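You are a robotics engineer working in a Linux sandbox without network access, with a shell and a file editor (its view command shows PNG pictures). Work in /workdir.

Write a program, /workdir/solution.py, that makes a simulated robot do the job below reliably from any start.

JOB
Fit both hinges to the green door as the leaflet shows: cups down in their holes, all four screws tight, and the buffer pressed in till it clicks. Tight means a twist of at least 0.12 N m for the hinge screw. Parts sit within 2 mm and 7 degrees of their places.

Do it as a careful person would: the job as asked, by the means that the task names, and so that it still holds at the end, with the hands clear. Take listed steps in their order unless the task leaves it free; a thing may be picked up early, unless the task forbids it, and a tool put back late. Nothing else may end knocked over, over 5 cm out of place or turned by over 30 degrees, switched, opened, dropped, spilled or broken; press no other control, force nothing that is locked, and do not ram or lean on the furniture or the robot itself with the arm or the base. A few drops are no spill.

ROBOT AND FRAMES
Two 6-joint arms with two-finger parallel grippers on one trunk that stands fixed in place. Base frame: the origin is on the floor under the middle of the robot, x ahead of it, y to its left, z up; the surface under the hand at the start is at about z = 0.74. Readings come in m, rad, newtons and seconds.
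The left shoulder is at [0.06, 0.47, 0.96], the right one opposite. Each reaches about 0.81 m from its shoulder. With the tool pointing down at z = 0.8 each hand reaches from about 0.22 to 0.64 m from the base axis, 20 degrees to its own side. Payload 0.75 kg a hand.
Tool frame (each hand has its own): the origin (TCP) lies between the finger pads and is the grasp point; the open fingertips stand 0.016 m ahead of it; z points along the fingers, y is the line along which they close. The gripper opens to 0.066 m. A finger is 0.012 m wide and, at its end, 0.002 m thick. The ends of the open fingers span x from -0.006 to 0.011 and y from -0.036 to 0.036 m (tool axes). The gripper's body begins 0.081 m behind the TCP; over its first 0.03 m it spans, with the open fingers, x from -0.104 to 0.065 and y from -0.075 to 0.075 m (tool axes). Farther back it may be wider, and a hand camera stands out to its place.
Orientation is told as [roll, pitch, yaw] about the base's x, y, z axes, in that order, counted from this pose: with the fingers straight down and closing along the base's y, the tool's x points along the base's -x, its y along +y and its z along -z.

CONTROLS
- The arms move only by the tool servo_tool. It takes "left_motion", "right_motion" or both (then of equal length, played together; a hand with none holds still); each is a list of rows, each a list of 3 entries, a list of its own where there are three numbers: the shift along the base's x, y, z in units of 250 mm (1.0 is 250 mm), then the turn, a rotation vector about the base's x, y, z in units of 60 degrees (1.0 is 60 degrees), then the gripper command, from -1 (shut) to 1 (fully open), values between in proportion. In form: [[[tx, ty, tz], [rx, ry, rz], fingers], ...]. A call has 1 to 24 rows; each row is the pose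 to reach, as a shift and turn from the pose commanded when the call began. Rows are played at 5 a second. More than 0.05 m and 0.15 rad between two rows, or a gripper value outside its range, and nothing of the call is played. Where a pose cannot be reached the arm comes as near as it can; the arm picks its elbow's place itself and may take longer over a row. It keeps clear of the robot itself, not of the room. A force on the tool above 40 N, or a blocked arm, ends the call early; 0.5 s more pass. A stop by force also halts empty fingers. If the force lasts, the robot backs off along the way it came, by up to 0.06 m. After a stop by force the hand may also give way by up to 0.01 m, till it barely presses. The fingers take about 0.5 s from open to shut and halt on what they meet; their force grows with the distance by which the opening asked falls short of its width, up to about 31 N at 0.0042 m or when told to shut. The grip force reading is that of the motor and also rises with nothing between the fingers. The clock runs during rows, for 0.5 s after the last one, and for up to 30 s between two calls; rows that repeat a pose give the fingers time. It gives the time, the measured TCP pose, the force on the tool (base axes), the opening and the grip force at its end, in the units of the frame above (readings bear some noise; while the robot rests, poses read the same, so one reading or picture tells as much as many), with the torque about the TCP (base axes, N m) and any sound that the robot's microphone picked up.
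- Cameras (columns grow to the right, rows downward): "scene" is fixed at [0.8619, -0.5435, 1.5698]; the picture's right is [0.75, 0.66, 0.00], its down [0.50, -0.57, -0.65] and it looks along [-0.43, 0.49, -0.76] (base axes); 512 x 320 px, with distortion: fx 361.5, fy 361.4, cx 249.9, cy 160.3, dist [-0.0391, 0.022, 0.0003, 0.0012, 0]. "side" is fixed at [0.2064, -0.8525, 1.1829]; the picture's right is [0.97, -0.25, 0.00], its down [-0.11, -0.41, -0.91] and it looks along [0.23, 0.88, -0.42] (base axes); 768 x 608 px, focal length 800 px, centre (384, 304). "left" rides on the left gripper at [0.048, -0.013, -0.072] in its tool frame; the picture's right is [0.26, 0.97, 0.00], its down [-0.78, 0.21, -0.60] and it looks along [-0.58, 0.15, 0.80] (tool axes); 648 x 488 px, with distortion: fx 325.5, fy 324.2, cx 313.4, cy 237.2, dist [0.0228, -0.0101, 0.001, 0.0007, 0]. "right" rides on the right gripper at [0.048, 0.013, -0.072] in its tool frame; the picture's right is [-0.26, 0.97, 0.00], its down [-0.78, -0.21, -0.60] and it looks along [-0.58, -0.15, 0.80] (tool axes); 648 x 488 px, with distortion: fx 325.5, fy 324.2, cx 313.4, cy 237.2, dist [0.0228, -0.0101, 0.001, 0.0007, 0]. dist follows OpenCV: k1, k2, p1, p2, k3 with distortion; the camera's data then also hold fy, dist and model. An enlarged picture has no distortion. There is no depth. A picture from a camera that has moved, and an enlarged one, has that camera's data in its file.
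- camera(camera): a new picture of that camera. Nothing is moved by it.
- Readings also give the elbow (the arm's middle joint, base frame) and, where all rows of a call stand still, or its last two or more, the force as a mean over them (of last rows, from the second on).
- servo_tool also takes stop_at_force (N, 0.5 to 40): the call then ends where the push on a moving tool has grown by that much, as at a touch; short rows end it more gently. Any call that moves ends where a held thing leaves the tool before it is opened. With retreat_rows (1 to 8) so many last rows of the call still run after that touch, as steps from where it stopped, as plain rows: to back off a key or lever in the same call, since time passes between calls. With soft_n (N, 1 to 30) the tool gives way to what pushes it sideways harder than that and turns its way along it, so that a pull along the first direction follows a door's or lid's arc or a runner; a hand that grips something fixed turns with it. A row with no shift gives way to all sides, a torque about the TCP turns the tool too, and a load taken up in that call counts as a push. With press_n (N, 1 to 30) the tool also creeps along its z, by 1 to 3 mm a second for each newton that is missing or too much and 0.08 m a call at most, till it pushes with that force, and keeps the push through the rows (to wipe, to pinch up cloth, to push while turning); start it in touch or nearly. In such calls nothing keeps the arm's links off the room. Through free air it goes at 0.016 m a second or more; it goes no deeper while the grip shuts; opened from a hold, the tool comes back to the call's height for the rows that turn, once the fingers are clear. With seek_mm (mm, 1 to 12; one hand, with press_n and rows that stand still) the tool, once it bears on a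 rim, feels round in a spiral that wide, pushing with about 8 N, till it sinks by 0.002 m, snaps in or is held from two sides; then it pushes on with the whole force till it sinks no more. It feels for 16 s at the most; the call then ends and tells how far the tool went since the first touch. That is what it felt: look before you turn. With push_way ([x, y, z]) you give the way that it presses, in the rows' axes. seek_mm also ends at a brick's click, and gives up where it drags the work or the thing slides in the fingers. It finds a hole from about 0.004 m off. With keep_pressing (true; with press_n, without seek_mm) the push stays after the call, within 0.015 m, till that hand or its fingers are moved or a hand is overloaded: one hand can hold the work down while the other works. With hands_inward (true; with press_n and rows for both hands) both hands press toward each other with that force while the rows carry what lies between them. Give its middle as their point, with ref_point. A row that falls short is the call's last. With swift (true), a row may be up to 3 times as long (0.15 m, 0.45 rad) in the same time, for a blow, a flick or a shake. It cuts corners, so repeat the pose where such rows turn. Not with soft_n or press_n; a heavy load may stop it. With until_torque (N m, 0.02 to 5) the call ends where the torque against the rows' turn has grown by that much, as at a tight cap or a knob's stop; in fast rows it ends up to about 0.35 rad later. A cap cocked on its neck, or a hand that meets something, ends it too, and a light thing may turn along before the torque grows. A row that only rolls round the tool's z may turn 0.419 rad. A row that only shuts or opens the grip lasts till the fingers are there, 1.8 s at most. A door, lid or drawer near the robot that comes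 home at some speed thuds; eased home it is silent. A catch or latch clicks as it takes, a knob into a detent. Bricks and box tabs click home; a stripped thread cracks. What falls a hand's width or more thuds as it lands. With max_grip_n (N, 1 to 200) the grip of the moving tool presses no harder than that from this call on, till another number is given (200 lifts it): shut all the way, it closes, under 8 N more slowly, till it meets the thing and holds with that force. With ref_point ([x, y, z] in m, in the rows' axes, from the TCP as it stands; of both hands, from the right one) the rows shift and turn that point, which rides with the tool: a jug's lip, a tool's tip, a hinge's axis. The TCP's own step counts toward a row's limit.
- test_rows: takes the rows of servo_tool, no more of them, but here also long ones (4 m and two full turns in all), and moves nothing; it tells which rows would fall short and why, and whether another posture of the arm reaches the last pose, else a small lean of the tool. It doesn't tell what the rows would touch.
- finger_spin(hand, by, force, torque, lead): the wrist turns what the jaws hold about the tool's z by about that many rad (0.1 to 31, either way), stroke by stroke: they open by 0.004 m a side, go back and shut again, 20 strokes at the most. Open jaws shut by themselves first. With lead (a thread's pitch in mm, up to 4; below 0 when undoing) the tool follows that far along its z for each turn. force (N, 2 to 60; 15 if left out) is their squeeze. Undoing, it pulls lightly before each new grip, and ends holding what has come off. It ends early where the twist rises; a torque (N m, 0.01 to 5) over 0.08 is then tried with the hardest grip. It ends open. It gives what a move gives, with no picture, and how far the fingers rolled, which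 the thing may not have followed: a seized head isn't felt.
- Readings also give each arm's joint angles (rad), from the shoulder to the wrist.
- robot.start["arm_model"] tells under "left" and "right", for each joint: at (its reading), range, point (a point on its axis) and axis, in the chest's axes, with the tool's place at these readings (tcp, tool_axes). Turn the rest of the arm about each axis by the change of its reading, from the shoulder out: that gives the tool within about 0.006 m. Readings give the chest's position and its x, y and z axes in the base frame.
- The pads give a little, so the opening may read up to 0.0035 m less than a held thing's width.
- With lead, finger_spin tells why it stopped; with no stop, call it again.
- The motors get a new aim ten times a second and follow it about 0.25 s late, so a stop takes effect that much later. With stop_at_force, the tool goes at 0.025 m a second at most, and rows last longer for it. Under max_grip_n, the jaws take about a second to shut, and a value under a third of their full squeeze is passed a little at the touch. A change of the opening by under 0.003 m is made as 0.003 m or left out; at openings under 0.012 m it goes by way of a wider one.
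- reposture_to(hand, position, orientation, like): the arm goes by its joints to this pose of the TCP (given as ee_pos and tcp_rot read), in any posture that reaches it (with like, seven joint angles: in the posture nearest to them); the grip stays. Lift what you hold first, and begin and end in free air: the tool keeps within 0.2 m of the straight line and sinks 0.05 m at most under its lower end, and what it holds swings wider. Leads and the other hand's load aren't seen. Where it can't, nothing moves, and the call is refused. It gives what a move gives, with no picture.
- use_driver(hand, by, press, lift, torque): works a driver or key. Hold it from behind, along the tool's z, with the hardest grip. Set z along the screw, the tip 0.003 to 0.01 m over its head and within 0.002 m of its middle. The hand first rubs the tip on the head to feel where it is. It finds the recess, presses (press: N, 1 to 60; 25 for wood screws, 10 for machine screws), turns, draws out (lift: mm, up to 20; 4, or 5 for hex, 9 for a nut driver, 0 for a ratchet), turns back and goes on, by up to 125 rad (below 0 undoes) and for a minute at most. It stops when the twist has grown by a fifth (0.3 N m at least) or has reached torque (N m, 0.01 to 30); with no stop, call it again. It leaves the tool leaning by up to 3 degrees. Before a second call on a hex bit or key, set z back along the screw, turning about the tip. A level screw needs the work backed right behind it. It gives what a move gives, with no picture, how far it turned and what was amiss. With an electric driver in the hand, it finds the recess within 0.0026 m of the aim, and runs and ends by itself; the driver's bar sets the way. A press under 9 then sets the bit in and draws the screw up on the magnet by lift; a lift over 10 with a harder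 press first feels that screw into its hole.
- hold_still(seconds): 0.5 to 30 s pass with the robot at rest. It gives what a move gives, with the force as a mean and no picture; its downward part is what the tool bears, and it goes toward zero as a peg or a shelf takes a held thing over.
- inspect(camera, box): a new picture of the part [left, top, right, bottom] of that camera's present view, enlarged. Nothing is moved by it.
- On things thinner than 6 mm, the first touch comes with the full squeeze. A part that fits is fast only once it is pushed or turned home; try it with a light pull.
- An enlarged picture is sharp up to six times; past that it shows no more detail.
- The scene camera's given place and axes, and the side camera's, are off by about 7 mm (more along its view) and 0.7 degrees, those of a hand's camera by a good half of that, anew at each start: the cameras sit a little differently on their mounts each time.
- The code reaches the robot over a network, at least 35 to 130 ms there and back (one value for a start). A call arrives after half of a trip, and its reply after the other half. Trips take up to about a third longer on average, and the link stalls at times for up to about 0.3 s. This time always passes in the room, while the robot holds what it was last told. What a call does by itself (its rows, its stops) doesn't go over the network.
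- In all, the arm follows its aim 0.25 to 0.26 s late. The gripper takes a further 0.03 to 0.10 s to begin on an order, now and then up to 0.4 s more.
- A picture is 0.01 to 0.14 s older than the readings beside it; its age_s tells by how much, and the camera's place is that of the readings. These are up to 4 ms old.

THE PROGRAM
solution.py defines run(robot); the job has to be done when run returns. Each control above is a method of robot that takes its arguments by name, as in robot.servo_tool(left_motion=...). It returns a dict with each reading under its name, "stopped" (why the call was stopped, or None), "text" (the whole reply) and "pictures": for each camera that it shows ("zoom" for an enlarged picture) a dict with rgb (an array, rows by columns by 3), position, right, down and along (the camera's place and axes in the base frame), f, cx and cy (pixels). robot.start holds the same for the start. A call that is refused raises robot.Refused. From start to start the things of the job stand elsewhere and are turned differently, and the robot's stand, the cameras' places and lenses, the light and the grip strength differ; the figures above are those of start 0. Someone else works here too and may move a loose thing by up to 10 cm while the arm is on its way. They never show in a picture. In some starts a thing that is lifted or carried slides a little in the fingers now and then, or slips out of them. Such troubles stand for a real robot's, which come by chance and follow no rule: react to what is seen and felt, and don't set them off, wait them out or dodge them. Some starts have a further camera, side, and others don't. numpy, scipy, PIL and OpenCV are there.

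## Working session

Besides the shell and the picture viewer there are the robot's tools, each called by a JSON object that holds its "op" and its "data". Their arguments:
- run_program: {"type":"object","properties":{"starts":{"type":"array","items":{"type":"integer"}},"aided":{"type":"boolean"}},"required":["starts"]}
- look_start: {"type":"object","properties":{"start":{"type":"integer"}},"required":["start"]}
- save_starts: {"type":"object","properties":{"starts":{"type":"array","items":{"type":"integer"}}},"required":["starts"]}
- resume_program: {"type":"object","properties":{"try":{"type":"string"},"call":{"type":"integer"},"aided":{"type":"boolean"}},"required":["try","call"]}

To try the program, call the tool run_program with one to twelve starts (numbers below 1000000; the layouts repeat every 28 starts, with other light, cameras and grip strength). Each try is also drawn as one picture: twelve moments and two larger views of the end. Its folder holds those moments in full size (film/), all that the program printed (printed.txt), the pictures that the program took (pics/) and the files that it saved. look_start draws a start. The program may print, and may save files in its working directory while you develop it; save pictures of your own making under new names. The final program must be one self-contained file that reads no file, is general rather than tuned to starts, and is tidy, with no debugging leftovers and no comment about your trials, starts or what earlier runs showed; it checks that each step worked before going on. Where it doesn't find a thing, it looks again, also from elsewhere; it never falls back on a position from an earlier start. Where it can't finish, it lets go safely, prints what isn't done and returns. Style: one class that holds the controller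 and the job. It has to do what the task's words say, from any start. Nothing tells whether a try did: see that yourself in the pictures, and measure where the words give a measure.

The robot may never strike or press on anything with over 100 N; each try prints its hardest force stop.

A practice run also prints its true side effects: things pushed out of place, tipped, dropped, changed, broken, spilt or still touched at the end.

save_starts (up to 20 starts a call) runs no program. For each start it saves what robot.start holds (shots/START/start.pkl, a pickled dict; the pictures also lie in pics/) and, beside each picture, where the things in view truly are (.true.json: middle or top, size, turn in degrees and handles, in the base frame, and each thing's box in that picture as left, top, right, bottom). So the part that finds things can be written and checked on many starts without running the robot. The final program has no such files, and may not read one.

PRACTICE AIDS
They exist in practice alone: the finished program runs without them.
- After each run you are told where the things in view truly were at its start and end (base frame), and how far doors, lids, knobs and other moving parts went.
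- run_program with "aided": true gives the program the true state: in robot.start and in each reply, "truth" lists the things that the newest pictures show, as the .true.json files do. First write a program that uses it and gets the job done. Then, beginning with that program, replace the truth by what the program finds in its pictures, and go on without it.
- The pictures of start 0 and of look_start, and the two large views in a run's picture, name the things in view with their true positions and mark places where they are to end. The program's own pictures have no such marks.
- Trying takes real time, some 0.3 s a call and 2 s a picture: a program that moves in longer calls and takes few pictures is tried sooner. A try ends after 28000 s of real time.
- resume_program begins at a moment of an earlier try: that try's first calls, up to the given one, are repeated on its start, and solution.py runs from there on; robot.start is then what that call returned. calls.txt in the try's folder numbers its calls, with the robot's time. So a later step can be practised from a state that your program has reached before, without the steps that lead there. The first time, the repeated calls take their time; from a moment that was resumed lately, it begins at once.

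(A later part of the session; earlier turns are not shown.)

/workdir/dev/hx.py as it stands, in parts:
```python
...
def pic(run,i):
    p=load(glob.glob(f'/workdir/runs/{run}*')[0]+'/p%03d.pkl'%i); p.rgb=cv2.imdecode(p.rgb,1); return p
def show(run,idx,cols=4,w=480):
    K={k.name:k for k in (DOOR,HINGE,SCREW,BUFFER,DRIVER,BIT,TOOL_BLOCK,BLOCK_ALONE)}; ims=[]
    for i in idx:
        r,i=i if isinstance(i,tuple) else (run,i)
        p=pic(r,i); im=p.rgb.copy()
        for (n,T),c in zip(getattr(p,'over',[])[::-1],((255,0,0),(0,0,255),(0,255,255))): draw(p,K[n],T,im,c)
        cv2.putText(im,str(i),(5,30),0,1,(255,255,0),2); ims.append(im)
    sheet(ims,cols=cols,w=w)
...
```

```bash
cd /workdir && sed -n 1,250p src/e_look.py
```

```text
    # ---- looking

    def snapshot(self, camera, box):
        data = self.call("inspect", camera=camera, box=box.astype(int).tolist())["pictures"]["zoom"]
        pose = shift(data["position"])
        u, _, v = np.linalg.svd(np.array([data["right"], data["down"], data["along"]]).T)
        pose[:3, :3] = u @ v
        return Record(rgb=np.asarray(data["rgb"]), f=data["f"], centre=np.array([data["cx"], data["cy"]]),
                      pose=pose, blinds=[], cache={})

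    def picture(self, arm, point=None, size=None):
        """A picture from a hand's camera, enlarged to a field of some size round a point."""
        rows, columns = arm.lens["rgb"].shape[:2]
        width, middle = columns, np.array([columns, rows]) / 2
        if point is not None:
            x, y, z = carry(inv(self.tool(arm) @ arm.mount @ CAMERA[arm.name]), point)
            if z < 0.02:
                raise RuntimeError("the place to be seen is not before the camera")
            middle = np.array([x, y]) / z * arm.lens["f"] + [arm.lens["cx"], arm.lens["cy"]]
            width = np.clip(arm.lens["f"] * size / z * columns / rows, columns / 6, columns)
        span = np.array([width, width * rows / columns])
        corner = np.clip(middle - span / 2, 0, [columns, rows] - span)
        picture = self.snapshot(arm.name, np.r_[corner, corner + span])
        picture.read = nearest(arm.side, picture.pose @ inv(CAMERA[arm.name]), self.joints(arm) - arm.bias)
        picture.opening, picture.tint = self.width(arm) + (0.002 if arm.held else 0), arm.tint
        return self.place_picture(arm, picture)

    def overview(self):
        """A picture of the whole table from the fixed camera."""
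        picture = self.snapshot("scene", np.r_[0, 0, self.robot.start["pictures"]["scene"]["rgb"].shape[1::-1]])
        picture.tint = table_tint([picture], SIDES.values())
        return picture

    def place_picture(self, arm, picture):
        picture.tool = forward(arm.side, picture.read + arm.bias)
        picture.pose = picture.tool @ arm.mount @ CAMERA[arm.name]
        picture.blinds = finger_solids(picture.tool, picture.opening)
        return picture

    def viewpoint(self, arm, point, distance, tilts, azimuths=circle(12), roll=None, chance=0.0, but=None):
        """Cost and posture of the best view of a point between the open fingertips; the first tilt is the best."""
        looks = np.array([shift(point) @ rz(a) @ ry(-t * DEG) @ DOWN for a in azimuths for t in tilts])
        extra = np.tile(abs(np.subtract(tilts, tilts[0])) / 30, len(azimuths)) + chance * self.rng.random(len(looks))
        lines = spread(looks, np.outer(np.arange(0.012, distance, 0.012), -UP))
        for box in self.obstacles(but, self.unseen):
            extra += 2 * (box_distance(lines, *box).min(1) < 0.002)
        sight = inv(arm.mount @ CAMERA[arm.name] @ rx(7 * DEG) @ shift(0, 0, distance))
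        tools = looks[:, None] @ np.array([rz(angle) @ sight for angle in circle(16)])
        joints, cost = self.postures(arm, tools[:, :, None], hand_balls(OPEN), self.obstacles(), (0.015, 0.04))
        cost += extra[:, None] + (0 if roll is None else 0.5 * abs(joints[:, :, 0, 5] - roll))
        best = np.unravel_index(cost.argmin(), cost.shape)
        return cost[best], joints[best][0]

    def look_from_above(self, point, tilts=(10, 0, 25, 40, 55), closest=0.22, **options):
        """Bring the best placed camera over a point; returns its arm."""
        views = [(*self.viewpoint(arm, point, distance, tilts, **options), arm, extra)
                 for arm in self.arms if not arm.held for distance, extra in ((closest, 0), (closest + 0.08, 0.4), (0.42, 1))]
        cost, joints, arm, _ = min(views, key=lambda view: view[0] + view[3] + 0.5 * view[2].parked)
        if not np.isfinite(cost):
            raise RuntimeError("a place cannot be seen from anywhere")
        self.travel(arm, joints)
        return arm

    def add_view(self, arm, point, distance, tilts, azimuths, roll):
        cost, joints = self.viewpoint(arm, point, distance, tilts, np.multiply(azimuths, DEG * arm.side), roll)
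        if np.isfinite(cost):
            self.travel(arm, joints)
            arm.views.append(self.picture(arm))

    def calibrate(self, passes):
        """Fit the joints' bias, the cameras' mounts and the door's pose to all views of the door."""
        spread_of = np.r_[0.02, 0.008, 0.012, 0.05, 0.03, 0.04, [0.005] * 3, [0.004] * 3]
        slop = np.diag(np.repeat([0.002, 0.0005], 3) ** 2)
        for windows in passes:
            sights = []
            for k, arm in enumerate(self.arms):
                for view in arm.views:
                    fit = track(view, DOOR, self.door.pose, np.repeat([0.04, 0.012], 3), windows, view.pose)
                    if fit.count > 60 and fit.score > 0.35:
                        values, vectors = np.linalg.eigh(fit.information @ inv(np.eye(6) + slop @ fit.information))
                        sights.append((k, view.read, inv(fit.pose) @ view.pose,
                                       (vectors * np.sqrt(np.maximum(values, 0))).T))
            if any(sum(sight[0] == k for sight in sights) < 2 for k in (0, 1)):
                raise RuntimeError("the door's edges are not seen well enough")

            def door(x):
                return shift(x[24:26], TABLE + BOARD) @ rz(x[26])

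            def misses(x):
                rows = []
                for k, read, camera, weights in sights:
                    arm, own = self.arms[k], x[12 * k:12 * k + 12]
                    eye = forward(arm.side, read + own[:6]) @ twist(own[6:]) @ CAMERA[arm.name]
                    miss = weights @ untwist(inv(eye) @ door(x) @ camera)
                    size = miss @ miss / 9 + 1e-9
                    rows.append(miss * np.sqrt(np.log1p(size) / size))
                return np.concatenate(rows + [x[:12] / spread_of, x[12:24] / spread_of])

            guess = np.hstack([np.r_[arm.bias, untwist(arm.mount)] for arm in self.arms]
                              + [self.door.pose[:2, 3], heading(self.door.pose)])
            x = least_squares(misses, guess, x_scale=0.01, ftol=1e-4).x
            self.door.pose = door(x)
            for arm, own in zip(self.arms, (x[:12], x[12:24])):
                arm.bias, arm.mount = own[:6], twist(own[6:])
                for view in arm.views:
                    self.place_picture(arm, view)

    def first_sight(self):
        """From the views taken so far: the table's colour, the door, and a first calibration."""
        for arm in self.arms:
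            arm.tint = table_tint(arm.views, [arm.side])
            for view in arm.views:
                view.tint = arm.tint
        score, pose = stamp(self.views(), "green",
                            *face((-0.13, -0.1985, BOARD), (0.13, 0.1985, BOARD)), circle(72)[:36] - np.pi / 2)
        if score < 0.3:
            raise RuntimeError("the door is not in sight")
        self.door = new(DOOR, pose @ shift(0, 0, BOARD))
        self.calibrate([(50, 35, 20, 10, 5, 3), (16, 8, 4, 2), (5, 3, 1.5)])
        self.table = self.door.pose

    def level(self, points, margin=0.0):
        """Height of the surface under points (x, y), with the door and the blocks taken wider by a margin."""
        height = np.full(np.shape(points)[:-1], TABLE)
        for thing in [self.door, *self.things]:
            if thing.kind.flat:
                local = (points - thing.pose[:2, 3]) @ thing.pose[:2, :2]
                height[(abs(local) < thing.kind.corners.max(0)[:2] + margin).all(-1)] = TABLE + BOARD
                for well in thing.kind.wells:
                    height[norm(local - well[:2], axis=-1) < CUP_RADIUS - margin] -= CUP_DEPTH
        return height

    def gap(self, kind, pose):
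        """How far a pose floats over the surface, or below zero, how far it is sunk into it."""
        points = carry(pose, kind.points)
        least, most = ((points[:, 2] - self.level(points[:, :2], margin)).min() for margin in (0.006, -0.006))
        return np.clip(0, least, most)

    def ground(self, picture, kind, pose):
        """The pose slid along its line of sight until it touches the surface."""
        middle = carry(pose, kind.middle)
        return shift(on_level(picture, project(picture, middle), middle[2] - self.gap(kind, pose)) - middle) @ pose

    def suspects(self, kind, pictures, but=None):
        """Places that look like a thing of this kind and hold nothing known, with their merits."""
        points = np.dstack([PLAN, self.level(PLAN) + kind.size / 7])
        tall = [planes for thing in self.things if thing.kind is LEAFLET for planes in solids(LEAFLET, thing.pose)]
        pixels = [project(picture, points) for picture in pictures]
        seen = [sample(unhindered(picture), at) * ~hidden(points.reshape(-1, 3), picture.pose[:3, 3], tall).reshape(at.shape[:2])
                for picture, at in zip(pictures, pixels)]
        merit = sum(weight * sample(salience(picture, "orange" if kind is DRIVER else kind.look, kind.size), at)
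                    for picture, at, weight in zip(pictures, pixels, seen)) / (sum(seen) + 0.3)
        around = np.ones((int(kind.size / CELL / 3) * 2 + 5,) * 2)
        peaks = (merit > 0.05) & (merit == cv2.dilate(merit, around)) & self.on_table(points)
        points, merit = points[peaks], merit[peaks]
        for thing in self.things:
            if thing is not but and not thing.kind.flat:
                for pose, half in thing.kind.boxes:
                    merit *= box_distance(points, thing.pose @ pose, half) > 0.008
        return [(merit[i], points[i]) for i in np.argsort(-merit) if merit[i] > 0]

    def on_table(self, points):
        x, y, _ = np.moveaxis(carry(inv(self.table), points), -1, 0)
        return (x > -0.2) & (x < 0.45) & (abs(y) < 0.59)

    def follow_edges(self, picture, thing, kind, pose, doubt, windows):
        """Track a thing in a picture, with regard to what may stand before it."""
        others = [(other.kind, other.pose) for other in [self.door, *self.things] if other is not thing
                  and other.kind.size > 0.05 and not other.lost and norm(other.pose[:2, 3] - pose[:2, 3]) < 0.3]
        fit = track(picture, kind, pose, doubt, windows, others=others)
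        if thing.kind is DRIVER:
            fit.score *= is_orange(picture, fit.pose)
        return fit

    def best_fit(self, picture, thing, poses, loose=1.0):
        """The best fit to a picture from some first guesses, as a score and a pose.

        A usual way of resting is preferred, and a pose that floats or sinks counts for less.
        """
        kind = thing.kind
        windows = np.array([3, 2, 1.3, 0.8, 0.6]) * kind.reach

        def fits(poses, tilt, height):
            doubt = np.r_[tilt, tilt, 0.15, 0.005, 0.005, height] * loose
            return [self.follow_edges(picture, thing, kind if loose > 1 else shaded(kind), pose, doubt, windows) for pose in poses]

        def merit(fit):
            return fit.score * min(fit.share / (0.35 if loose > 1 else 0.1), 1) - min(25 * max(abs(self.gap(kind, fit.pose)) - 0.002, 0), 0.3)

        def rested(poses):
            return [self.ground(picture, kind, pose) for pose in (at_rest(kind, pose) for pose in poses) if pose is not None]

        free = sorted(fits(poses, 0.05, 0.003), key=merit)[-3:]
        seated = fits(rested(poses + [fit.pose for fit in free]), 0.003, 0.0007)
        for _ in range(3 * (kind is HINGE and loose > 1)):
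            best = max(free, key=merit).pose
            pivot = shift(best[:3, 3])
            free += fits([self.ground(picture, kind, pivot @ rz(a) @ ry(0.13) @ rz(-a) @ inv(pivot) @ best)
                          for a in circle(6)], 0.05, 0.002)
        return max([(merit(fit), fit.pose) for fit in seated] + [(merit(fit) - 0.08, fit.pose) for fit in free],
                   key=lambda result: result[0])

    def refine(self, picture, thing):
        """Correct a thing's pose from a picture; returns whether it is about where it was thought to be."""
        kind, pivot = thing.kind, shift(carry(thing.pose, thing.kind.middle))
        thing.score, pose = self.best_fit(picture, thing, [thing.pose])
        if thing.score < kind.least + 0.15:
            poses = [pivot @ rz(angle * DEG) @ inv(pivot) @ thing.pose for angle in both_ways(0, 8, 16)[1:]]
            thing.score, pose = max((thing.score, pose), self.best_fit(picture, thing, sweep(picture, kind, poses, 0.01, 3)),
                                    key=lambda fit: fit[0])
        if thing.score > kind.least:
            thing.pose = pose
        return thing.score > kind.least

    def examine(self, arm, thing, point, picture=None):
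        """Look closely round a point for a thing, resting in a usual way or leaning on something."""
        kind, (score, pose) = thing.kind, (0, None)
        reach = 0.012 + kind.size / 4
        picture = picture or self.picture(arm, point, kind.size + 2 * reach)
        known = [carry(other.pose, kind.middle) for other in self.things if other.kind is kind and other is not thing]
        for group in (kind.rests, kind.leanings, kind.rests):
            poses = [resting(kind, rz(angle) @ attitude, *point[:2], self.level(point[:2], -kind.size / 9))
                     for attitude in group for angle in circle(36)]
            poses = [pose for pose in (sweep(picture, kind, poses, reach, 12) if poses and score < 0.6 else ())
                     if all(norm(carry(pose, kind.middle) - middle) > kind.size / 3 for middle in known)]
            if poses:
                score, pose = max((score, pose), self.best_fit(picture, thing, poses, 2.0), key=lambda fit: fit[0])
            if score > 0.3:
                point = carry(pose, kind.middle)
        if kind is BUFFER and pose is not None:           # corners of white paper look much like it
            paper = coloured(picture, "white") * (1 - coloured(picture, "green"))
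            score *= sample(paper, project(picture, carry(pose, kind.middle) + lathe((18, 0)))).mean() < 0.35
        thing.score = score
        if score > kind.least:
            thing.pose = pose
        return score > kind.least

    def confirm(self, thing, sure=0.55):
        """Take a second look, from another side, at a thing that fitted only fairly."""
        middle = carry(thing.pose, thing.kind.middle)
        thing.lost = not self.on_table(middle) or thing.score < sure and not (
            self.examine(self.look_from_above(middle, (25, 10, 40), chance=1.0, but=thing), thing, middle)
            and norm(carry(thing.pose, thing.kind.middle) - middle) < 0.008)
        return not thing.lost

    def find(self, kind, count):
        """Find so many things of a kind, looking closely at the likeliest places in the views so far."""
        refuted = []
        for attempt in range(12 + 2 * count):
            if sum(thing.kind is kind for thing in self.things) == count:
```

```bash
cd /workdir && sed -n 250,460p src/e_look.py
```

```text
            if sum(thing.kind is kind for thing in self.things) == count:
                return
            suspects = [(merit * (0.3 if self.on_door(point) else 1), point) for merit, point in
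                        self.suspects(kind, self.views())
                        if all(norm(point - other) > 0.02 for other in refuted)]
            if not suspects or attempt > count + 3 and attempt % 2:
                arm = self.look_from_above(self.somewhere(), chance=1.0)
                arm.views.append(self.picture(arm))
                continue
            point, thing = max(suspects, key=lambda suspect: suspect[0])[1], new(kind, None)
            if self.examine(self.look_from_above(point), thing, point) and self.confirm(thing):
                self.things.append(thing)
            else:
                refuted.append(point)
        raise RuntimeError(f"a {kind.name} is not found")

    def on_door(self, point):
        return (abs(carry(inv(self.door.pose), point)) < DOOR.corners.max(0) + [0, 0, 1])[:3].all()

    def views(self):
        return [view for arm in self.arms for view in arm.views]

    def find_furniture(self, overview):
        """Add the leaflet, the blocks and the driver to the known things."""
        views = self.views()
        behind = PLAN[..., 0] > self.door.pose[0, 3] + 0.13
        for kind, points, headings, allowed in (
                (LEAFLET, face((0, -0.204, 0), (0.148, 0.204, 0.267), 0.03), np.arange(-30, 31, 5) * DEG, behind),
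                (HINGE_BLOCK, face((-0.1, -0.055, BOARD), (0.1, 0.055, BOARD)), circle(48)[:24], True),
                (SCREW_BLOCK, face((-0.07, -0.045, BOARD), (0.07, 0.045, BOARD)), circle(48)[:24], True)):
            score, pose = stamp(views, kind.look, *points, headings, allowed)
            if score > 0.2:
                self.things.append(new(kind, pose))
        self.block, self.driver = new(TOOL_BLOCK, None), new(DRIVER, None)
        self.spot_driver(views + [overview])
        self.things += [self.block, self.driver]

    def spot_driver(self, views):
        """Place the tool block by the orange handle and the yellow one that stand in it."""
        score, at = stamp(views, "orange", HANDLE + 0.006 * UP, HANDLE[:0], [0], against=0.3)
        near = abs(norm(PLAN - at[:2, 3], axis=2) - 0.084) < 0.02
        dx, dy = (at - stamp(views, "yellow", HANDLE * [0.5, 0.5, 0.8] + 0.015 * UP, HANDLE[:0], [0], near, 0.3)[1])[:2, 3]
        if score < 0.06:
            raise RuntimeError("the electric driver is not in sight")
        self.block.pose = self.driver.pose = at @ shift(0, 0, 0.006) @ rz(np.arctan2(-dx, dy))

    def align_furniture(self):
        """Fit the leaflet and the flat blocks to their edges in all views."""
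        for thing in self.things:
            if thing.kind.flat or thing.kind is LEAFLET:
                for window, doubt in ((16, 0.004), (6, 0.0015)):
                    for view in self.views():
                        fit = track(view, thing.kind, thing.pose, [1e-5, 1e-5, 4 * doubt, doubt, doubt, 1e-5], [window, window / 2])
                        if fit.count > 25 and fit.score > 0.4:
                            thing.pose = fit.pose

    def find_driver(self, views):
        """See the driver closely as it stands in its block, beginning with some wide views."""
        for attempt in range(5):
            if views:
                self.spot_driver(views)
            middle = carry(self.driver.pose, DRIVER.middle)
            arm = self.look_from_above(middle, (45, 55, 35), chance=attempt, but=self.driver, closest=0.3)
            picture = self.picture(arm, middle - 0.03 * UP, 0.3)
            poses = sweep(picture, DRIVER, rolled(self.driver.pose, range(-32, 33, 8)), 0.025, 6)
            fits = [track(picture, DRIVER, pose, [0.02, 0.02, 0.15, 0.01, 0.01, 0.002], (5, 3, 2, 1),
                          others=[(TOOL_BLOCK, pose)]) for pose in poses]
            fit = max(fits, key=lambda fit: fit.score * is_orange(picture, fit.pose))
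            self.driver.score = fit.score
            if fit.score * is_orange(picture, fit.pose) > DRIVER.least and fit.share > 0.4:
                self.driver.pose, self.driver.lost = fit.pose, False
                return self.find_block(picture, shift(fit.pose[:2, 3], TABLE + 0.006) @ rz(heading(fit.pose)))
            views = views + [self.picture(arm), self.overview()]
        raise RuntimeError("the electric driver is not seen well enough")

    def find_block(self, picture, pose):
        """Turn the tool block about the driver to where its edges fit best."""
        fits = [track(picture, BLOCK_ALONE, guess, [1e-4, 1e-4, 0.1, 0.002, 0.002, 0.001], (6, 4, 2, 1), pose, [(DRIVER, pose)])
                for guess in rolled(pose, range(-30, 31, 6))]
        fit = max(fits, key=lambda fit: fit.score)
        self.block.pose, self.block.score = fit.pose if fit.score > 0.3 else pose, fit.score

    def survey(self):
        """Look the table over, calibrate both arms on the door, and find all the parts."""
        self.unseen, self.things = unseen(0.26), []
        for arm in self.arms:
            arm.views, arm.bias, arm.mount = [], np.zeros(6), np.eye(4)
            self.park(arm)
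        overview = self.overview()
        for arm in self.arms:
            for x, y, azimuth, tilt, roll in SURVEY:
                self.add_view(arm, [x, y * arm.side, TABLE], 0.42, [tilt], [azimuth], roll)
        self.first_sight()
        self.find_furniture(overview)
        self.unseen = unseen(0.09)
        for arm in self.arms[::-1]:
            for x, y, tilt, roll in CLOSER:
                self.add_view(arm, carry(self.door.pose, [x, y * arm.side, 0]), 0.3, [tilt, tilt - 10, tilt + 10], range(-90, 1, 15), roll)
        self.calibrate([(16, 8, 4, 2), (5, 3, 1.5)])
        self.align_furniture()
        self.find_driver(self.views() + [overview])
        self.find(HINGE, 2)
        self.unseen = None
        self.find(SCREW, 4)
        self.find(BUFFER, 1)
        self.surveyed = self.driver.fast = True
        for arm in self.arms:
            arm.views = []

    def find_again(self, thing):
        """Search ever wider round the place where a thing was last known to be, and then all over the table."""
        thing.lost = True
        if thing is self.driver and thing.pose[2, 2] > 0.9 and thing.pose[2, 3] < TABLE + 0.012:
            return self.find_driver([])
        known, last, refuted = thing.pose, carry(thing.pose, thing.kind.middle), []
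        last[2] = self.level(last[:2]) + thing.kind.size / 7
        for attempt in range(10):
            place = last + np.r_[self.rng.normal(0, 0.03 * attempt, 2), 0] if attempt < 6 else self.somewhere()
            with suppress(RuntimeError):
                arm = self.look_from_above(place, chance=min(attempt / 2, 2), but=thing)
                if attempt == 0 and self.examine(arm, thing, place) and self.confirm(thing):
                    return
                suspects = [(merit - norm(point - last) * (attempt < 6), point)
                            for merit, point in self.suspects(thing.kind, [self.picture(arm)], thing)
                            if sum(norm(point - other) < 0.02 for other in refuted) < 2]
                for _, point in sorted(suspects, key=lambda suspect: -suspect[0])[:3]:
                    if self.examine(arm, thing, point) and self.confirm(thing, 0.7):
                        return
                    refuted.append(point)
            thing.pose = known
        raise RuntimeError(f"a {thing.kind.name} is not found again")

    def somewhere(self):
        """A place on the table, taken at random."""
        return carry(self.door.pose, self.rng.uniform([-0.15, -0.5, -BOARD], [0.2, 0.5, -BOARD]))

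    def move_door(self, pose):
        """Take note of the door's pose, and carry along what is on it."""
        riding = [thing for thing in self.things if not thing.kind.flat and self.on_door(carry(thing.pose, thing.kind.middle))]
        for thing in riding:
            thing.pose = pose @ inv(self.door.pose) @ thing.pose
        self.door.pose = pose

    def fit_door(self, picture, point, loose=1.0, screens=(), level=None):
        """Correct the door's pose near a point, by its own edges and those of the hinges in it.

        A level that has been felt is kept.
        """
        level, play = (TABLE + BOARD, 0.0008) if level is None else (level, 1e-5)
        hinges = [thing for thing in self.things if thing.kind is HINGE and thing.seat is not None]
        others = [*screens] + [(arm.held.kind, self.tool(arm) @ arm.grip.hold) for arm in self.arms if arm.held]
        others += [(thing.kind, thing.pose) for thing in self.things if thing.kind in (SCREW, BUFFER) and thing.seat is not None]
        start = shift(0, 0, level - self.door.pose[2, 3]) @ self.door.pose
        for hinge in hinges:
            if norm(hinge.pose[:3, 3] - point) < 0.04:
                return self.fit_flange(picture, hinge, start, loose, play, others)
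        whole = shape("door", "any", DOOR.parts + [carry(hinge.seat, part) for hinge in hinges for part in HINGE.parts],
                      DOOR.marks + [(carry(hinge.seat, line), up) for hinge in hinges for line, up in HINGE.marks],
                      MM, flat=True)
        fit = track(picture, whole, start, np.r_[1e-4, 1e-4, 0.012 * loose, 0.004 * loose, 0.004 * loose, play],
                    np.array([5, 3.5, 2, 1.2, 0.7]) * [loose, loose, loose ** 0.5, 1, 1], shift(point), others)
        self.door.score = fit.score if fit.count > 50 else 0
        if self.door.score > 0.4:
            self.move_door(shift(fit.pose[:3, 3]) @ rz(heading(fit.pose)))
        return self.door.score > 0.4

    def fit_flange(self, picture, hinge, door, loose, play, others):
        """Correct the door's pose by a close view of a hinge, which may have turned in its hole."""
        def best(poses, windows, margin=0.0):
            fits = [track(picture, FLANGE, pose, [0.003, 0.003, 0.04, 0.002, 0.002, play], windows, pose,
                          others + [(DOOR, door @ shift(0, 0, -0.002))]) for pose in poses]
            return max(fits, key=lambda fit: fit.score + margin * (fit is fits[0]))

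        guess = door @ hinge.seat
        fit = best([guess] + [guess @ shift(carry(rz(angle), [far, 0, 0])) for far in np.arange(0.003, 0.0031 + 0.004 * loose, 0.004)
                              for angle in circle(round(2000 * far))], (2.5, 1.5, 1, 0.7), 0.04)
        for step in (3, 1.5):
            fit = best(rolled(fit.pose, np.multiply(step, both_ways(0, 1, 2, 3, 4)[1:3 + 3 * int(step)])), (1.5, 1, 0.7), 0.04)
        self.door.score = fit.score if fit.count > 50 else 0
        if self.door.score < 0.45:
            return False
        cup, door = shift(hinge.seat[:3, 3]), shift((fit.pose - guess)[:3, 3]) @ door
        edge = track(picture, EDGE, door, [1e-4, 1e-4, 0.015, 0.001, 0.001, 1e-4], (2, 1.2, 0.7), fit.pose,
                     others + [(HINGE, fit.pose), (RIM, fit.pose)])
        self.move_door(shift(fit.pose[:3, 3]) @ rz(heading(edge.pose if edge.score > 0.6 else door)) @ inv(cup))
        hinge.seat = cup @ rz(heading(inv(self.door.pose) @ fit.pose))
        hinge.pose = self.door.pose @ hinge.seat
        return True

    def find_door(self):
        """Find the door afresh from above."""
        for attempt in range(3):
            pictures = []
            for arm in self.arms:
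                cost, joints = self.viewpoint(arm, self.door.pose[:3, 3], 0.42, (15, 30, 45), chance=attempt)
                if np.isfinite(cost) and not arm.held:
                    self.travel(arm, joints)
                    pictures.append(self.picture(arm))
            score, pose = stamp(pictures, "green", *face((-0.13, -0.1985, BOARD), (0.13, 0.1985, BOARD)),
                                heading(self.door.pose) + np.arange(-45, 46, 3) * DEG)
            if score > 0.25:
                self.move_door(pose @ shift(0, 0, BOARD))
                if all([self.fit_door(picture, self.door.pose[:3, 3], 3.0) for picture in pictures]):
                    self.door.lost = False
                    return
        raise RuntimeError("the door is not found again")
```

```bash
cd /workdir && awk '$1>=455 && $1<=585' runs/054_start47/log.txt | grep -v ' dab' | cut -c1-230 | head -120
```

```text
455    bear 26 sank 4.0 [ -0.9   2.  -12.1] F [-0.1, -0.4, 8.7] 0.02
456    bear 30 sank 4.2 [ -0.9   1.8 -16.3] F [1.0, 0.9, 13.0] 0.34
457    bear 30 sank 0.5 [  0.3   0.6 -16.7] F [0.2, -0.3, 15.8] 0.18 heard: click
458    bear 0 sank -1.1 [-0.1  0.5 -4.6] F [-1.3, -0.1, -2.2] 0.35
459    pull -20 [ 12.9  -4.8  27.4 -23.6 -42.8   3.9] F [2.0, -0.6, -4.4] [0.06, 0.01, -0.07]
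460 STEP tighten screw 4 drive t=1040 real=1081
462 hold True 0.98 w 41.8 [-0.1 -0.7  0.1] [ 0.5  0.  -0.9]  pic 101
466 door False 0.00 [536.3  19.6] 0.77 hinge -0.7 [0.0, 0.0] pic 102
466 aim False bit 0.97 screw 0.00 [-0.3 -0.5 20.4] pic 102
466 FAIL the screw is not seen under the bit | 
467 STEP find the door find_door t=1055 real=1099
472 door True 0.83 [536.3  20.5] 0.89 pic 103
472 STEP see whether a screw is in its hole look_again t=1068 real=1115
476 hold True 0.92 w 41.8 [-0.2 -4.3 -0.1] [ 3.3 -0.   3.4]  pic 104
483 refine driver True 0.72 pic 105
483 set down
485 door True 0.61 [538.   19.5] 0.76 hinge 0.7 [0.0, 0.0] pic 106
485 stands True 0.91 [ 0.1 -1.4] [-0.2  0.1 -0.2] ([0.641, 0.156, 0.766], 0) pic 106
485 STEP tighten screw 4 drive t=1094 real=1145
485 grip driver left fine z [ 0.91  0.   -0.42] x [0.4 0.  0.9] q [ 0.7  0.8  1.2  0.1  0.7 -0.2]
487 refine driver True 0.71 pic 107
493    shut w 41.8
495 hold True 0.96 w 41.8 [-0.1  0.3 -0.1] [ 1.6 -0.1  0.6]  pic 108
498 hold True 0.87 w 41.8 [ 0.   0.6 -0. ] [ 0.6 -0.2  0.6]  pic 109
502 aim True bit 0.63 screw 0.78 [-1.2  1.1 15.9] pic 110
505 aim True bit 0.61 screw 0.94 [-0.5  0.7  9.7] pic 111
507    bear 14 sank 4.1 [-1.2  2.9 -6.3] F [0.2, 0.3, 2.3] 0.03
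508    bear 18 sank 0.4 [-0.8  2.4 -6.7] F [-0.1, 1.6, 4.2] -0.05
509    bear 22 sank 0.1 [-0.7 -1.1 -6.9] F [1.0, 0.3, 6.8] -0.06
510    bear 26 sank 0.3 [-1.6 -7.1 -7.1] F [0.6, -2.4, 11.3] -0.04
511    bear 30 sank 0.5 [ -4.  -11.5  -7.7] F [-1.3, -1.8, 14.5] -0.06
512    bear 30 sank 0.2 [ -4.6 -13.   -7.8] F [-2.6, -1.5, 14.5] -0.08
513    bear 30 sank 0.0 [ -4.8 -13.6  -7.8] F [-0.6, -0.8, 14.4] -0.08
514    bear 30 sank 0.1 [ -4.9 -13.9  -7.9] F [-1.5, -1.4, 14.5] -0.06
515    bear 0 sank -1.1 [-3.6 -9.1  1.1] F [-0.5, -0.7, -3.4] -0.04
516    pull -20 [ 10.1  -0.4  22.4 -11.4 -32.    4.5] F [-0.2, 0.5, -4.6] [0.01, 0.04, 0.0]
517 FAIL the screw has not gone down | 
518 STEP see whether a screw is in its hole look_again t=1155 real=1224
521 hold True 0.75 w 41.8 [0.  1.7 0. ] [-0.7 -0.4  0.3]  pic 112
528 refine driver False 0.21 pic 113
531 examine driver [446. 128. 791.] True 0.77
531 set down
533 door True 0.70 [538.3  18.4] 0.93 hinge -0.5 [0.0, 0.0] pic 115
533 stands True 0.82 [-1.4 -0.4] [-0.2 -0.1 -0.1] ([0.641, 0.156, 0.766], 0) pic 115
533 STEP tighten screw 4 drive t=1182 real=1255
533 grip driver left fine z [ 1.    0.   -0.09] x [0.1 0.  1. ] q [ 0.7  0.7  1.3  0.1  1.2 -1.7]
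535 refine driver True 0.62 pic 116
539    shut w 41.8
541 hold True 0.79 w 41.8 [-0.3  0.3 -0. ] [-0.6  0.1 -2.1]  pic 117
544 hold True 0.82 w 41.8 [-0.2  1.   0.2] [-2.8  0.2 -0.3]  pic 118
548 aim True bit 0.83 screw 0.77 [ 4.2  0.2 17.6] pic 119
551 aim True bit 0.74 screw 0.75 [ 1.7  0.6 10.3] pic 120
553    bear 14 sank 0.5 [ 0.7  0.2 -1.6] F [1.7, 0.4, 3.0] 0.0
554    bear 18 sank 0.4 [ 0.5  0.  -2. ] F [1.3, -0.4, 4.5] -0.01
555    bear 22 sank 1.9 [ 0.4 -0.5 -3.9] F [2.0, -0.6, 6.2] -0.01
556    bear 26 sank 3.4 [ 0.1 -0.4 -7.3] F [2.5, -2.0, 8.8] 0.03
557    bear 30 sank 4.6 [ -0.3  -0.5 -11.9] F [3.6, -3.2, 9.5] 0.01
558    bear 30 sank 2.3 [ -0.9  -0.3 -14.2] F [0.9, -1.3, 12.5] 0.36 heard: click
559    bear 0 sank -0.8 [-1.2  0.3 -2.1] F [-1.2, 1.0, -2.8] -0.02
560    pull -20 [  8.4  -1.1  20.6 -16.1 -37.8   1.7] F [0.1, 0.0, -4.2] [-0.01, 0.0, -0.09]
561 STEP put the driver back stow_driver t=1232 real=1317
564 hold True 0.81 w 41.8 [-0.5  2.2 -0. ] [-4.   0.3  0.1]  pic 121
571 refine driver True 0.69 pic 122
571 set down
571 grip driver right fine z [ 0.82  0.   -0.57] x [0.6 0.  0.8] q [ 1.   0.8  1.3 -0.2  0.5  0.4]
575 refine driver True 0.80 pic 123
581    shut w 41.8
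583 hold True 1.00 w 41.8 [ 0.1 -0.1  0.1] [-0.2  0.1 -0.7]  pic 124
```

```bash
cd /workdir && cat dev/hx.py | cut -c1-200
```

```text
import pickle,time,json,glob,traceback,os
from sol import *
import sol
np.set_printoptions(linewidth=200,suppress=True,precision=2)
def sheet(ims,name='a',cols=4,w=384):
    ims=[cv2.resize(np.ascontiguousarray(i if i.ndim==3 else np.dstack([i]*3)),(w,int(round(w*ims[0].shape[0]/ims[0].shape[1]))),interpolation=cv2.INTER_AREA) for i in ims]
    while len(ims)%cols: ims.append(ims[0]*0)
    cv2.imwrite('/workdir/tmp/'+name+'.png',np.vstack([np.hstack(ims[i:i+cols]) for i in range(0,len(ims),cols)])[...,::-1])
def log(*a):
    with open('log.txt','a') as f: print(*a,file=f)
def save(n,o): pickle.dump(o,open(n+'.pkl','wb'))
def load(n): return pickle.load(open(n,'rb'))
def start_no(): return int(os.getcwd().split('start')[-1])
def truths(s):
    th={}
    for f in glob.glob(f'/workdir/shots/{s%28}/pics/*.true.json'):
        for t in json.load(open(f))['things']: th[(t['name'],tuple(t['centre']))]=t
    return list(th.values())
def offline(V):
    F=Fitter.__new__(Fitter); F.things=[]; F.table=F.door=F.unseen=None; F.rng=np.random.default_rng(0)
    F.arms=[Record(name=n,side=s,bias=np.zeros(6),mount=np.eye(4),views=v,held=None,opening=OPEN,trim=np.zeros(6),sense=0) for (n,s),v in zip(SIDES.items(),V)]; return F
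def draw(p,kind,T,im=None,col=(255,0,0)):
    im=p.rgb.copy() if im is None else im
    for u in edges(p,kind,T)[1]:
        if abs(u).max()<3000: cv2.circle(im,tuple(u.round().astype(int).tolist()),1,col,-1)
    return im
def true_pose(t):
    c=np.array(t['centre']); n=t['name']
    if n=='concealed hinge': K,A=HINGE,rz((t['yaw']+90)*DEG)@ry(t['tilt']*DEG)
    elif n=='hinge screw': K,A=SCREW,rz(t['yaw']*DEG)@ry(t['tilt']*DEG)
    elif n=='door buffer': K,A=BUFFER,rz(t['yaw']*DEG)@ry(t['tilt']*DEG)
    elif n=='electric cross screwdriver': return DRIVER,shift(c-[0,0,.153])@rz((t['yaw']+90)*DEG)
    elif n=='hinge block': return HINGE_BLOCK,shift(c[:2],TABLE)@rz((t['yaw']+90)*DEG)
    elif n=='screw block': return SCREW_BLOCK,shift(c[:2],TABLE)@rz((t['yaw']+90)*DEG)
    elif n=='wall unit door': return DOOR,shift(c[:2],TABLE+BOARD)@rz((t['yaw']+90)*DEG)
    else: return None,None
    return K,shift(c-carry(A,K.middle))@A
class Dev(Fitter):
    """harness: remembers truths and pictures"""
    def __init__(s,robot):
        s.th={}; s.dabs=[]; s.pics=[]; s.n=0; super().__init__(robot); s.t0=time.time()
    def call(s,c,**a):
        r=super().call(c,**a); s.n+=1; s.why=(r.get('stopped'),r.get('left_width'),r.get('right_width'))
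        if c=='inspect' and 'truth' in r: s.now=r['truth']
        return r
    def picture(s,arm,point=None,size=None):
        p=super().picture(arm,point,size); s.pics.append(p); p.truth=getattr(s,'now',[]); p.point=point; p.arm=arm.name; p.n=s.n; return p
    def err(s,thing,truth=None):
        c=[(norm(carry(T,K.middle)-carry(thing.pose,K.middle)),T,t) for t in (truth or s.pics[-1].truth) for K,T in [true_pose(t)] if K is thing.kind]
        if not c: return 'no truth'
        d,T,t=min(c,key=lambda c:c[0]); K=thing.kind
        ang=np.arccos(np.clip(T[:3,2]@thing.pose[:3,2],-1,1))/DEG
        return '%s d=%s axis %.1f yaw %.1f (tilt %s)'%(K.name,((carry(thing.pose,K.middle)-carry(T,K.middle))*1e3).round(1),ang,((heading(thing.pose)-heading(T))/DEG+180)%360-180,t['tilt'])
    def dump(s,name='state'):
        for a in s.arms: a.views=[]
        save(name,Record(arms=s.arms,things=s.things,door=s.door,driver=s.driver,block=s.block,n=s.n,dabs=s.dabs,drawn=s.drawn,table=s.table))
def relink(S):
    K={k.name:k for k in (DOOR,HINGE,SCREW,BUFFER,DRIVER,TOOL_BLOCK,HINGE_BLOCK,SCREW_BLOCK,LEAFLET)}
    for t in S.things+[S.door]: t.kind=K[t.kind.name]; t.tried=[]; t.lost=getattr(t,'lost',False); t.fast=getattr(t,'fast',False)
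    return S
import functools
def traced(cls,*names):
    for n in names:
        def mk(f,n):
            def g(s,*a,**k):
                r=f(s,*a,**k); getattr(s,'on_'+n)(r,*a,**k); return r
            return g
        setattr(cls,n,mk(getattr(cls,n),n))
def mm(v): return (np.asarray(v)*1e3).round(1)
class Trace(Dev):
    verbose=True
    def lg(s,*a): log('%3d'%s.n,*a)
    def tag(s,*items):
        s.pics[-1].over=getattr(s.pics[-1],'over',[])+[(k.name,T) for k,T in items if T is not None]
    def on_examine(s,r,arm,thing,point,*a):
        s.tag((thing.kind,thing.pose))
        if not r or s.unseen is None and len(s.things)>11: s.lg('examine',thing.kind.name,mm(point).round(),r,'%.2f'%thing.score)
    def on_refine(s,r,p,thing): s.tag((thing.kind,thing.pose)); s.lg('refine',thing.kind.name,r,'%.2f'%thing.score,'pic',len(s.pics)-1)
    def on_check_hold(s,r,arm,*a):
        s.tag((arm.held.kind,s.pics[-1].tool@arm.grip.hold)); x=untwist(shift(-arm.grip.point)@arm.grip.hold@arm.grip.tool@shift(arm.grip.point))
        s.lg('hold',r,'%.2f'%arm.held.score,'w %.1f'%(s.width(arm)*1e3),(x[:3]/DEG).round(1),mm(x[3:]),'' if arm.grip.fine else 'ROUGH','pic',len(s.pics)-1)
    def on_fit_door(s,r,*a,**k): s.tag((DOOR,s.door.pose)); s.lg('door',r,'%.2f'%s.door.score,mm(s.door.pose[:2,3]),'%.2f'%(heading(s.door.pose)/DEG)+s.__dict__.pop('turn',''),'pic',len(s.pics)-1)
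    def on_choose_grip(s,r,thing,fg): arm,g,T,q=r; s.lg('grip',thing.kind.name,arm.name,'fine' if g.fine else 'rough','z',g.tool[:3,2].round(2),'x',g.tool[:3,0].round(1),'q',q.round(1))
    def on_dab(s,r,arm,goal,point,way=None,deep=0,**k):
        s.dabs.append((arm.name,goal,np.array(point),way,deep,k.get('gain',.6),r,arm.trim.copy(),s.joints(arm),arm.held and arm.held.kind.name,s.n))
        if s.verbose: s.lg('   dab',mm(r),'deep',deep,s.readings.get('sounds') or '')
    def on_fingers(s,r,arm,opening,*a):
        if opening==0 and not arm.held: s.lg('   shut w %.1f'%(s.width(arm)*1e3))
    def on_servo(s,r,arm,*a,**k):
        if not r: s.lg('SHORT',[l for l in s.readings['text'].split('\n') if 'reach' in l],s.joints(arm).round(2))
    def on_take_aim(s,r,arm,*a): s.lg('take_aim',arm.jolted)
    def on_find_driver(s,r,*a):
        s.tag((DRIVER,s.driver.pose),(BLOCK_ALONE,s.block.pose)); s.lg('driver %.2f block %.2f'%(s.driver.score,s.block.score),s.err(s.driver),'block turn %.1f'%((heading(s.block.pose)-heading(s.drive
    def on_spot_driver(s,r,*a): s.lg('spot',s.err(s.driver,truths(start_no())))
    def on_survey(s,r): s.lg('survey',[s.err(t,truths(start_no())) for t in s.things+[s.door] if t.kind.flat or t.kind is HINGE])
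    def on_set_down(s,r,arm,*a): s.lg('set down')
    def tr(s,name,near):
        c=[t for t in s.pics[-1].truth if t['name']==name]
        return min(((t['centre'],t['tilt']) for t in c),key=lambda t:norm(np.array(t[0])-near),default=None)
    def on_tip_over(s,r,arm,hole,*a): s.lg('tip',None if r is None else mm(r),s.tr('hinge screw' if arm.held.kind is SCREW else 'door buffer',s.tool(arm)[:3,3]))
    def on_stands(s,r,arm,t,*a): s.tag((t.kind,t.pose)); s.lg('stands',r,'%.2f'%t.score,(t.error[:2]/DEG).round(1),mm(t.error[3:]),s.tr('hinge screw' if t.kind is SCREW else 'door buffer',t.pose[:3,3]
    def on_aim_bit(s,r,arm,t):
        T=s.pics[-1].tool@arm.grip.hold; s.tag((BIT,T),(SCREW,t.pose)); s.lg('aim',r,'bit %.2f screw %.2f'%(s.driver.score,t.score),mm(T[:3,3]-carry(t.pose,RECESS)),'pic',len(s.pics)-1)
    def on_bear_down(s,r,arm,goal,point,force,*a):
        if s.verbose: s.lg('   bear',force,'sank %.1f'%(r*1e3),mm(offset(goal,s.tool(arm),point)[:3]),'F',s.readings[arm.name+'_wrist_force'],s.readings[arm.name+'_ft_torque'][2],*[l for l in s.readin
    def on_push(s,r,arm,goal,point,force,*a,**k):
        if force<0: s.lg('   pull',force,mm(offset(goal,s.tool(arm),point)),'F',s.readings[arm.name+'_wrist_force'],s.readings[arm.name+'_ft_torque'])
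        if getattr(s,'pl',None): s.lg('   plough',mm(offset(s.pl[0],s.tool(arm),point)[:3]),'lead',mm((goal-s.pl[0])[:3,3]),'F',s.readings[arm.name+'_wrist_force'])
    def plough(s,arm,goal,point,way):
        s.lg('plough',arm.name,mm(carry(goal,point)),mm(way),goal[:3,2].round(2)); s.pl=(goal,)
        try: super().plough(arm,goal,point,way)
        finally: s.pl=None
    def on_press_on(s,r,arm,d): s.lg('   press_on %.1f'%(d*1e3))
    def on_feel_level(s,r,arm,*a): s.lg('   level',mm(arm.bias))
    def on_shove(s,r,arm,way): s.lg('   shove',mm(way))
    def on_fit_flange(s,r,p,h,*a): s.tag((HINGE,h.pose)); s.turn=' hinge %.1f %s'%(heading(h.seat)/DEG,[t['yaw']+90 for t in p.truth if t['name']=='wall unit door' or t['name']=='concealed hinge' and 
    def on_seated(s,r,h,cup): s.tag((HINGE,h.pose)); e=getattr(h,'error',np.zeros(6)); s.lg('seated',r[0],'%.2f'%h.score,(e[:3]/DEG).round(1),mm(e[3:]),[ (t['centre'],t['yaw'],t['tilt']) for t in s.pi
    def report(s,e): s.lg('FAIL',e,'|',s.why if 'left the' in str(e) else '')
    def follow(s,arm,path):
        st=Record(path=np.array(path),q0=s.joints(arm),side=arm.side,balls=s.balls(arm),boxes=s.obstacles(),n=s.n)
        try: return super().follow(arm,path)
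        except RuntimeError as e:
            st.q1=s.joints(arm); st.text=s.readings['text']; save('stop%d'%s.n,st); raise
    def attempt(s,m,*a):
        s.lg('STEP',s.pending()[0][0] if s.pending() else '',m.__name__,'t=%.0f real=%.0f'%(s.readings['t'],time.time()-s.t0))
        r=super().attempt(m,*a); s.flush(); return r
    def flush(s):
        for i,p in enumerate(s.pics):
            if p is not None and not getattr(p,'stored',0):
                p.stored=1; q=Record(**{**vars(p),'cache':{}}); q.rgb=cv2.imencode('.jpg',p.rgb,[1,95])[1]; save('p%03d'%i,q)
            if p is not None and i<len(s.pics)-2: s.pics[i]=None
    def restore(s,path):
        S=relink(load(path)); lens=[a.lens for a in s.arms]
        s.arms,s.things,s.door,s.driver,s.block,s.n=S.arms,S.things,S.door,S.driver,S.block,S.n; s.drawn=getattr(S,'drawn',s.drawn)
    def __init__(s,robot):
        if 'left' not in robot.start.get('pictures',{}): robot.start.setdefault('pictures',{}).update(left=None,right=None)
        super().__init__(robot)
    def check(s,name):
        pics,s.pics=s.pics,[]; s.dump(name); s.pics=pics; s.lg('CHECKPOINT',name)
traced(Trace,'press_on','push','shove','fit_flange','find_driver','spot_driver','survey','fingers','servo','take_aim','examine','refine','check_hold','fit_door','choose_grip','dab','set_down','seated'
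def pic(run,i):
    p=load(glob.glob(f'/workdir/runs/{run}*')[0]+'/p%03d.pkl'%i); p.rgb=cv2.imdecode(p.rgb,1); return p
def show(run,idx,cols=4,w=480):
    K={k.name:k for k in (DOOR,HINGE,SCREW,BUFFER,DRIVER,BIT,TOOL_BLOCK,BLOCK_ALONE)}; ims=[]
    for i in idx:
        r,i=i if isinstance(i,tuple) else (run,i)
        p=pic(r,i); im=p.rgb.copy()
        for (n,T),c in zip(getattr(p,'over',[])[::-1],((255,0,0),(0,0,255),(0,255,255))): draw(p,K[n],T,im,c)
        cv2.putText(im,str(i),(5,30),0,1,(255,255,0),2); ims.append(im)
    sheet(ims,cols=cols,w=w)
def revive(run,name='state'):
    S=relink(load(glob.glob(f'/workdir/runs/{run}*')[0]+f'/{name}.pkl'))
    F=offline([[],[]]); F.arms,F.things,F.door,F.driver,F.block,F.unseen=S.arms,S.things,S.door,S.driver,S.block,None
    F.joints=lambda arm:PARKED; return F
```

```bash
cd /workdir && awk '$1>=583 && $1<=670' runs/054_start47/log.txt | cut -c1-230 | head -80; echo; awk '$1>=338' runs/054_start51/log.txt | cut -c1-260 | head -60; cat runs/054_start47/printed.txt | tail -20
```

```text
583 hold True 1.00 w 41.8 [ 0.1 -0.1  0.1] [-0.2  0.1 -0.7]  pic 124
586 hold True 1.00 w 41.8 [0.2 0.1 0.1] [-0.2  0.2 -0.5]  pic 125
588    dab [-1.3 -1.6 -5.7] deep 0 
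589    dab [-1.4  1.9 -0.8] deep 0 
590    dab [ 0.8  0.7 -8.1] deep 0.008 
596 refine driver False 0.08 pic 127
599 examine driver [ 741. -278.  773.] False 0.22
601 examine driver [ 995. -295.  773.] False 0.31
603 SHORT ["right hand out of reach, approached as far as the arm can: row 1 (row 1: the arm can't take that pose from this posture; short by 0.009 m and 0.052 rad)"] [ 0.2   0.4   1.13 -1.99  0.02 -1.5 ]
604 take_aim False
612 examine driver [ 985. -395.  773.] False 0.36
615 examine driver [ 930. -315.  773.] False 0.36
618 examine driver [ 940. -355.  773.] True 0.55
622 examine driver [ 862. -354.  761.] False 0.03
631 FAIL a driver is not found again | 
632 STEP put the driver back stow_driver t=1396 real=1483
634 examine driver [ 741. -278.  773.] False 0.28
636 examine driver [ 980. -135.  773.] False 0.34
639 examine driver [ 880. -180.  773.] False 0.36
643 examine driver [ 875. -450.  773.] False 0.32
647 examine driver [ 810. -350.  773.] False 0.00
654 examine driver [ 845. -290.  773.] True 0.57
656 examine driver [ 847. -254.  761.] False 0.13
667 FAIL a driver is not found again | 
668 STEP put the driver back stow_driver t=1498 real=1579

341 door True 0.68 [503.7  45.9] -1.38 hinge 0.7 [-1.0, -1.0] pic 95
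341 stands True 0.72 [-0.  1.] [-0.2 -0.1 -0.5] ([0.6, -0.044, 0.766], 0) pic 95
341 STEP tighten screw 1 drive t=758 real=800
341 grip driver right fine z [ 1.    0.   -0.09] x [0.1 0.  1. ] q [ 0.5  1.   1.2  1.1 -0.8  2.3]
346 refine driver True 0.67 pic 96
348    dab [0.4 1.  0.4] deep 0 
349    dab [ 0.2 -0.9 -0.2] deep 0 
350    dab [ 0.2 -0.1  0.6] deep 0.0 
351    shut w 44.1
353    shut w 43.8
355    shut w 43.8
357    shut w 43.5
358 FAIL the right arm was stopped: stopped in row 7 (right hand): the arm was blocked; the commanded pose is now the measured one | 
359 STEP tighten screw 1 drive t=797 real=834
360 FAIL the right arm was stopped: stopped in row 10 (right hand): the arm was blocked; the commanded pose is now the measured one | 
361 STEP tighten screw 1 drive t=802 real=840
362 FAIL the right arm was stopped: stopped in row 8 (right hand): the arm was blocked; the commanded pose is now the measured one | 
363 STEP tighten screw 1 drive t=806 real=846
364 FAIL the right arm was stopped: stopped in row 8 (right hand): the arm was blocked; the commanded pose is now the measured one | 
365 STEP tighten screw 1 stow_driver t=810 real=851
368 take_aim False
369 hold True 0.52 w 42.0 [ 0.5 11.7  2.8] [ 0.1  0.3 -0.1]  pic 97
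370 FAIL the right arm was stopped: stopped in row 6 (right hand): the arm was blocked (hand on something outside); the commanded pose is now the measured one | 
371 STEP tighten screw 1 park t=823 real=866
371 STEP tighten screw 1 set_aside t=823 real=866
372 SHORT ['right hand out of reach, approached as far as the arm can: row 19 (row 19: the arm is stretched; short by 0.006 m and 0.035 rad)'] [ 0.61  0.83  0.7   1.64 -0.05  1.01]
373 take_aim False
376 hold True 0.73 w 42.0 [-0.3 16.5  2.2] [-1.3 -0.4 -1.1]  pic 98
378 hold True 0.77 w 42.0 [-0.6 16.6  2.2] [-2.5 -0.5 -0.7]  pic 99
380    dab [-0.  -2.3 -2.8] deep 0 
381    dab [-1.   2.1 -0. ] deep 0.003 
385 refine driver True 0.68 pic 100
385 set down
385 STEP tighten screw 1 park t=847 real=893
END ['tighten screw 1', 'tighten screw 2', 'tighten screw 3', 'tighten screw 4', 'put the driver back', 'set the buffer', 'press the buffer in'] 386 calls real 896 852.5
not done: put the driver back
not done: set the buffer
not done: press the buffer in
```

```bash
cd /workdir && python - <<'E'
import sys; sys.path.insert(0,'/workdir/dev')
from hx import *
show('054_start47',[125,126,127,128,(('054_start51'),96),('054_start51',97),('054_start51',98),('054_start51',100)],4,480)
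for i in (126,127):
    p=pic('054_start47',i); print([(t['name'],t['centre'],t['yaw'],t['tilt']) for t in p.truth if 'driver' in t['name'] or 'block' in t['name']])
for i in (96,97):
    p=pic('054_start51',i); print([(t['name'],t['centre'],t['yaw'],t['tilt']) for t in p.truth if 'driver' in t['name'] or 'block' in t['name']])
E
ls runs/054_start47 runs/054_start47/film | grep -v '^p[0-9]'
```

```text
runs/054_start47:
calls.txt
film
film.png
log.txt
pics
printed.txt
solution.py
state.pkl

runs/054_start47/film:
00_0s.png
01_56s.png
02_89s.png
03_166s.png
04_281s.png
05_438s.png
06_605s.png
07_839s.png
08_1032s.png
09_1269s.png
10_1487s.png
11_1820s.pngTraceback (most recent call last):
  File "<stdin>", line 5, in <module>
KeyError: 'yaw'
```

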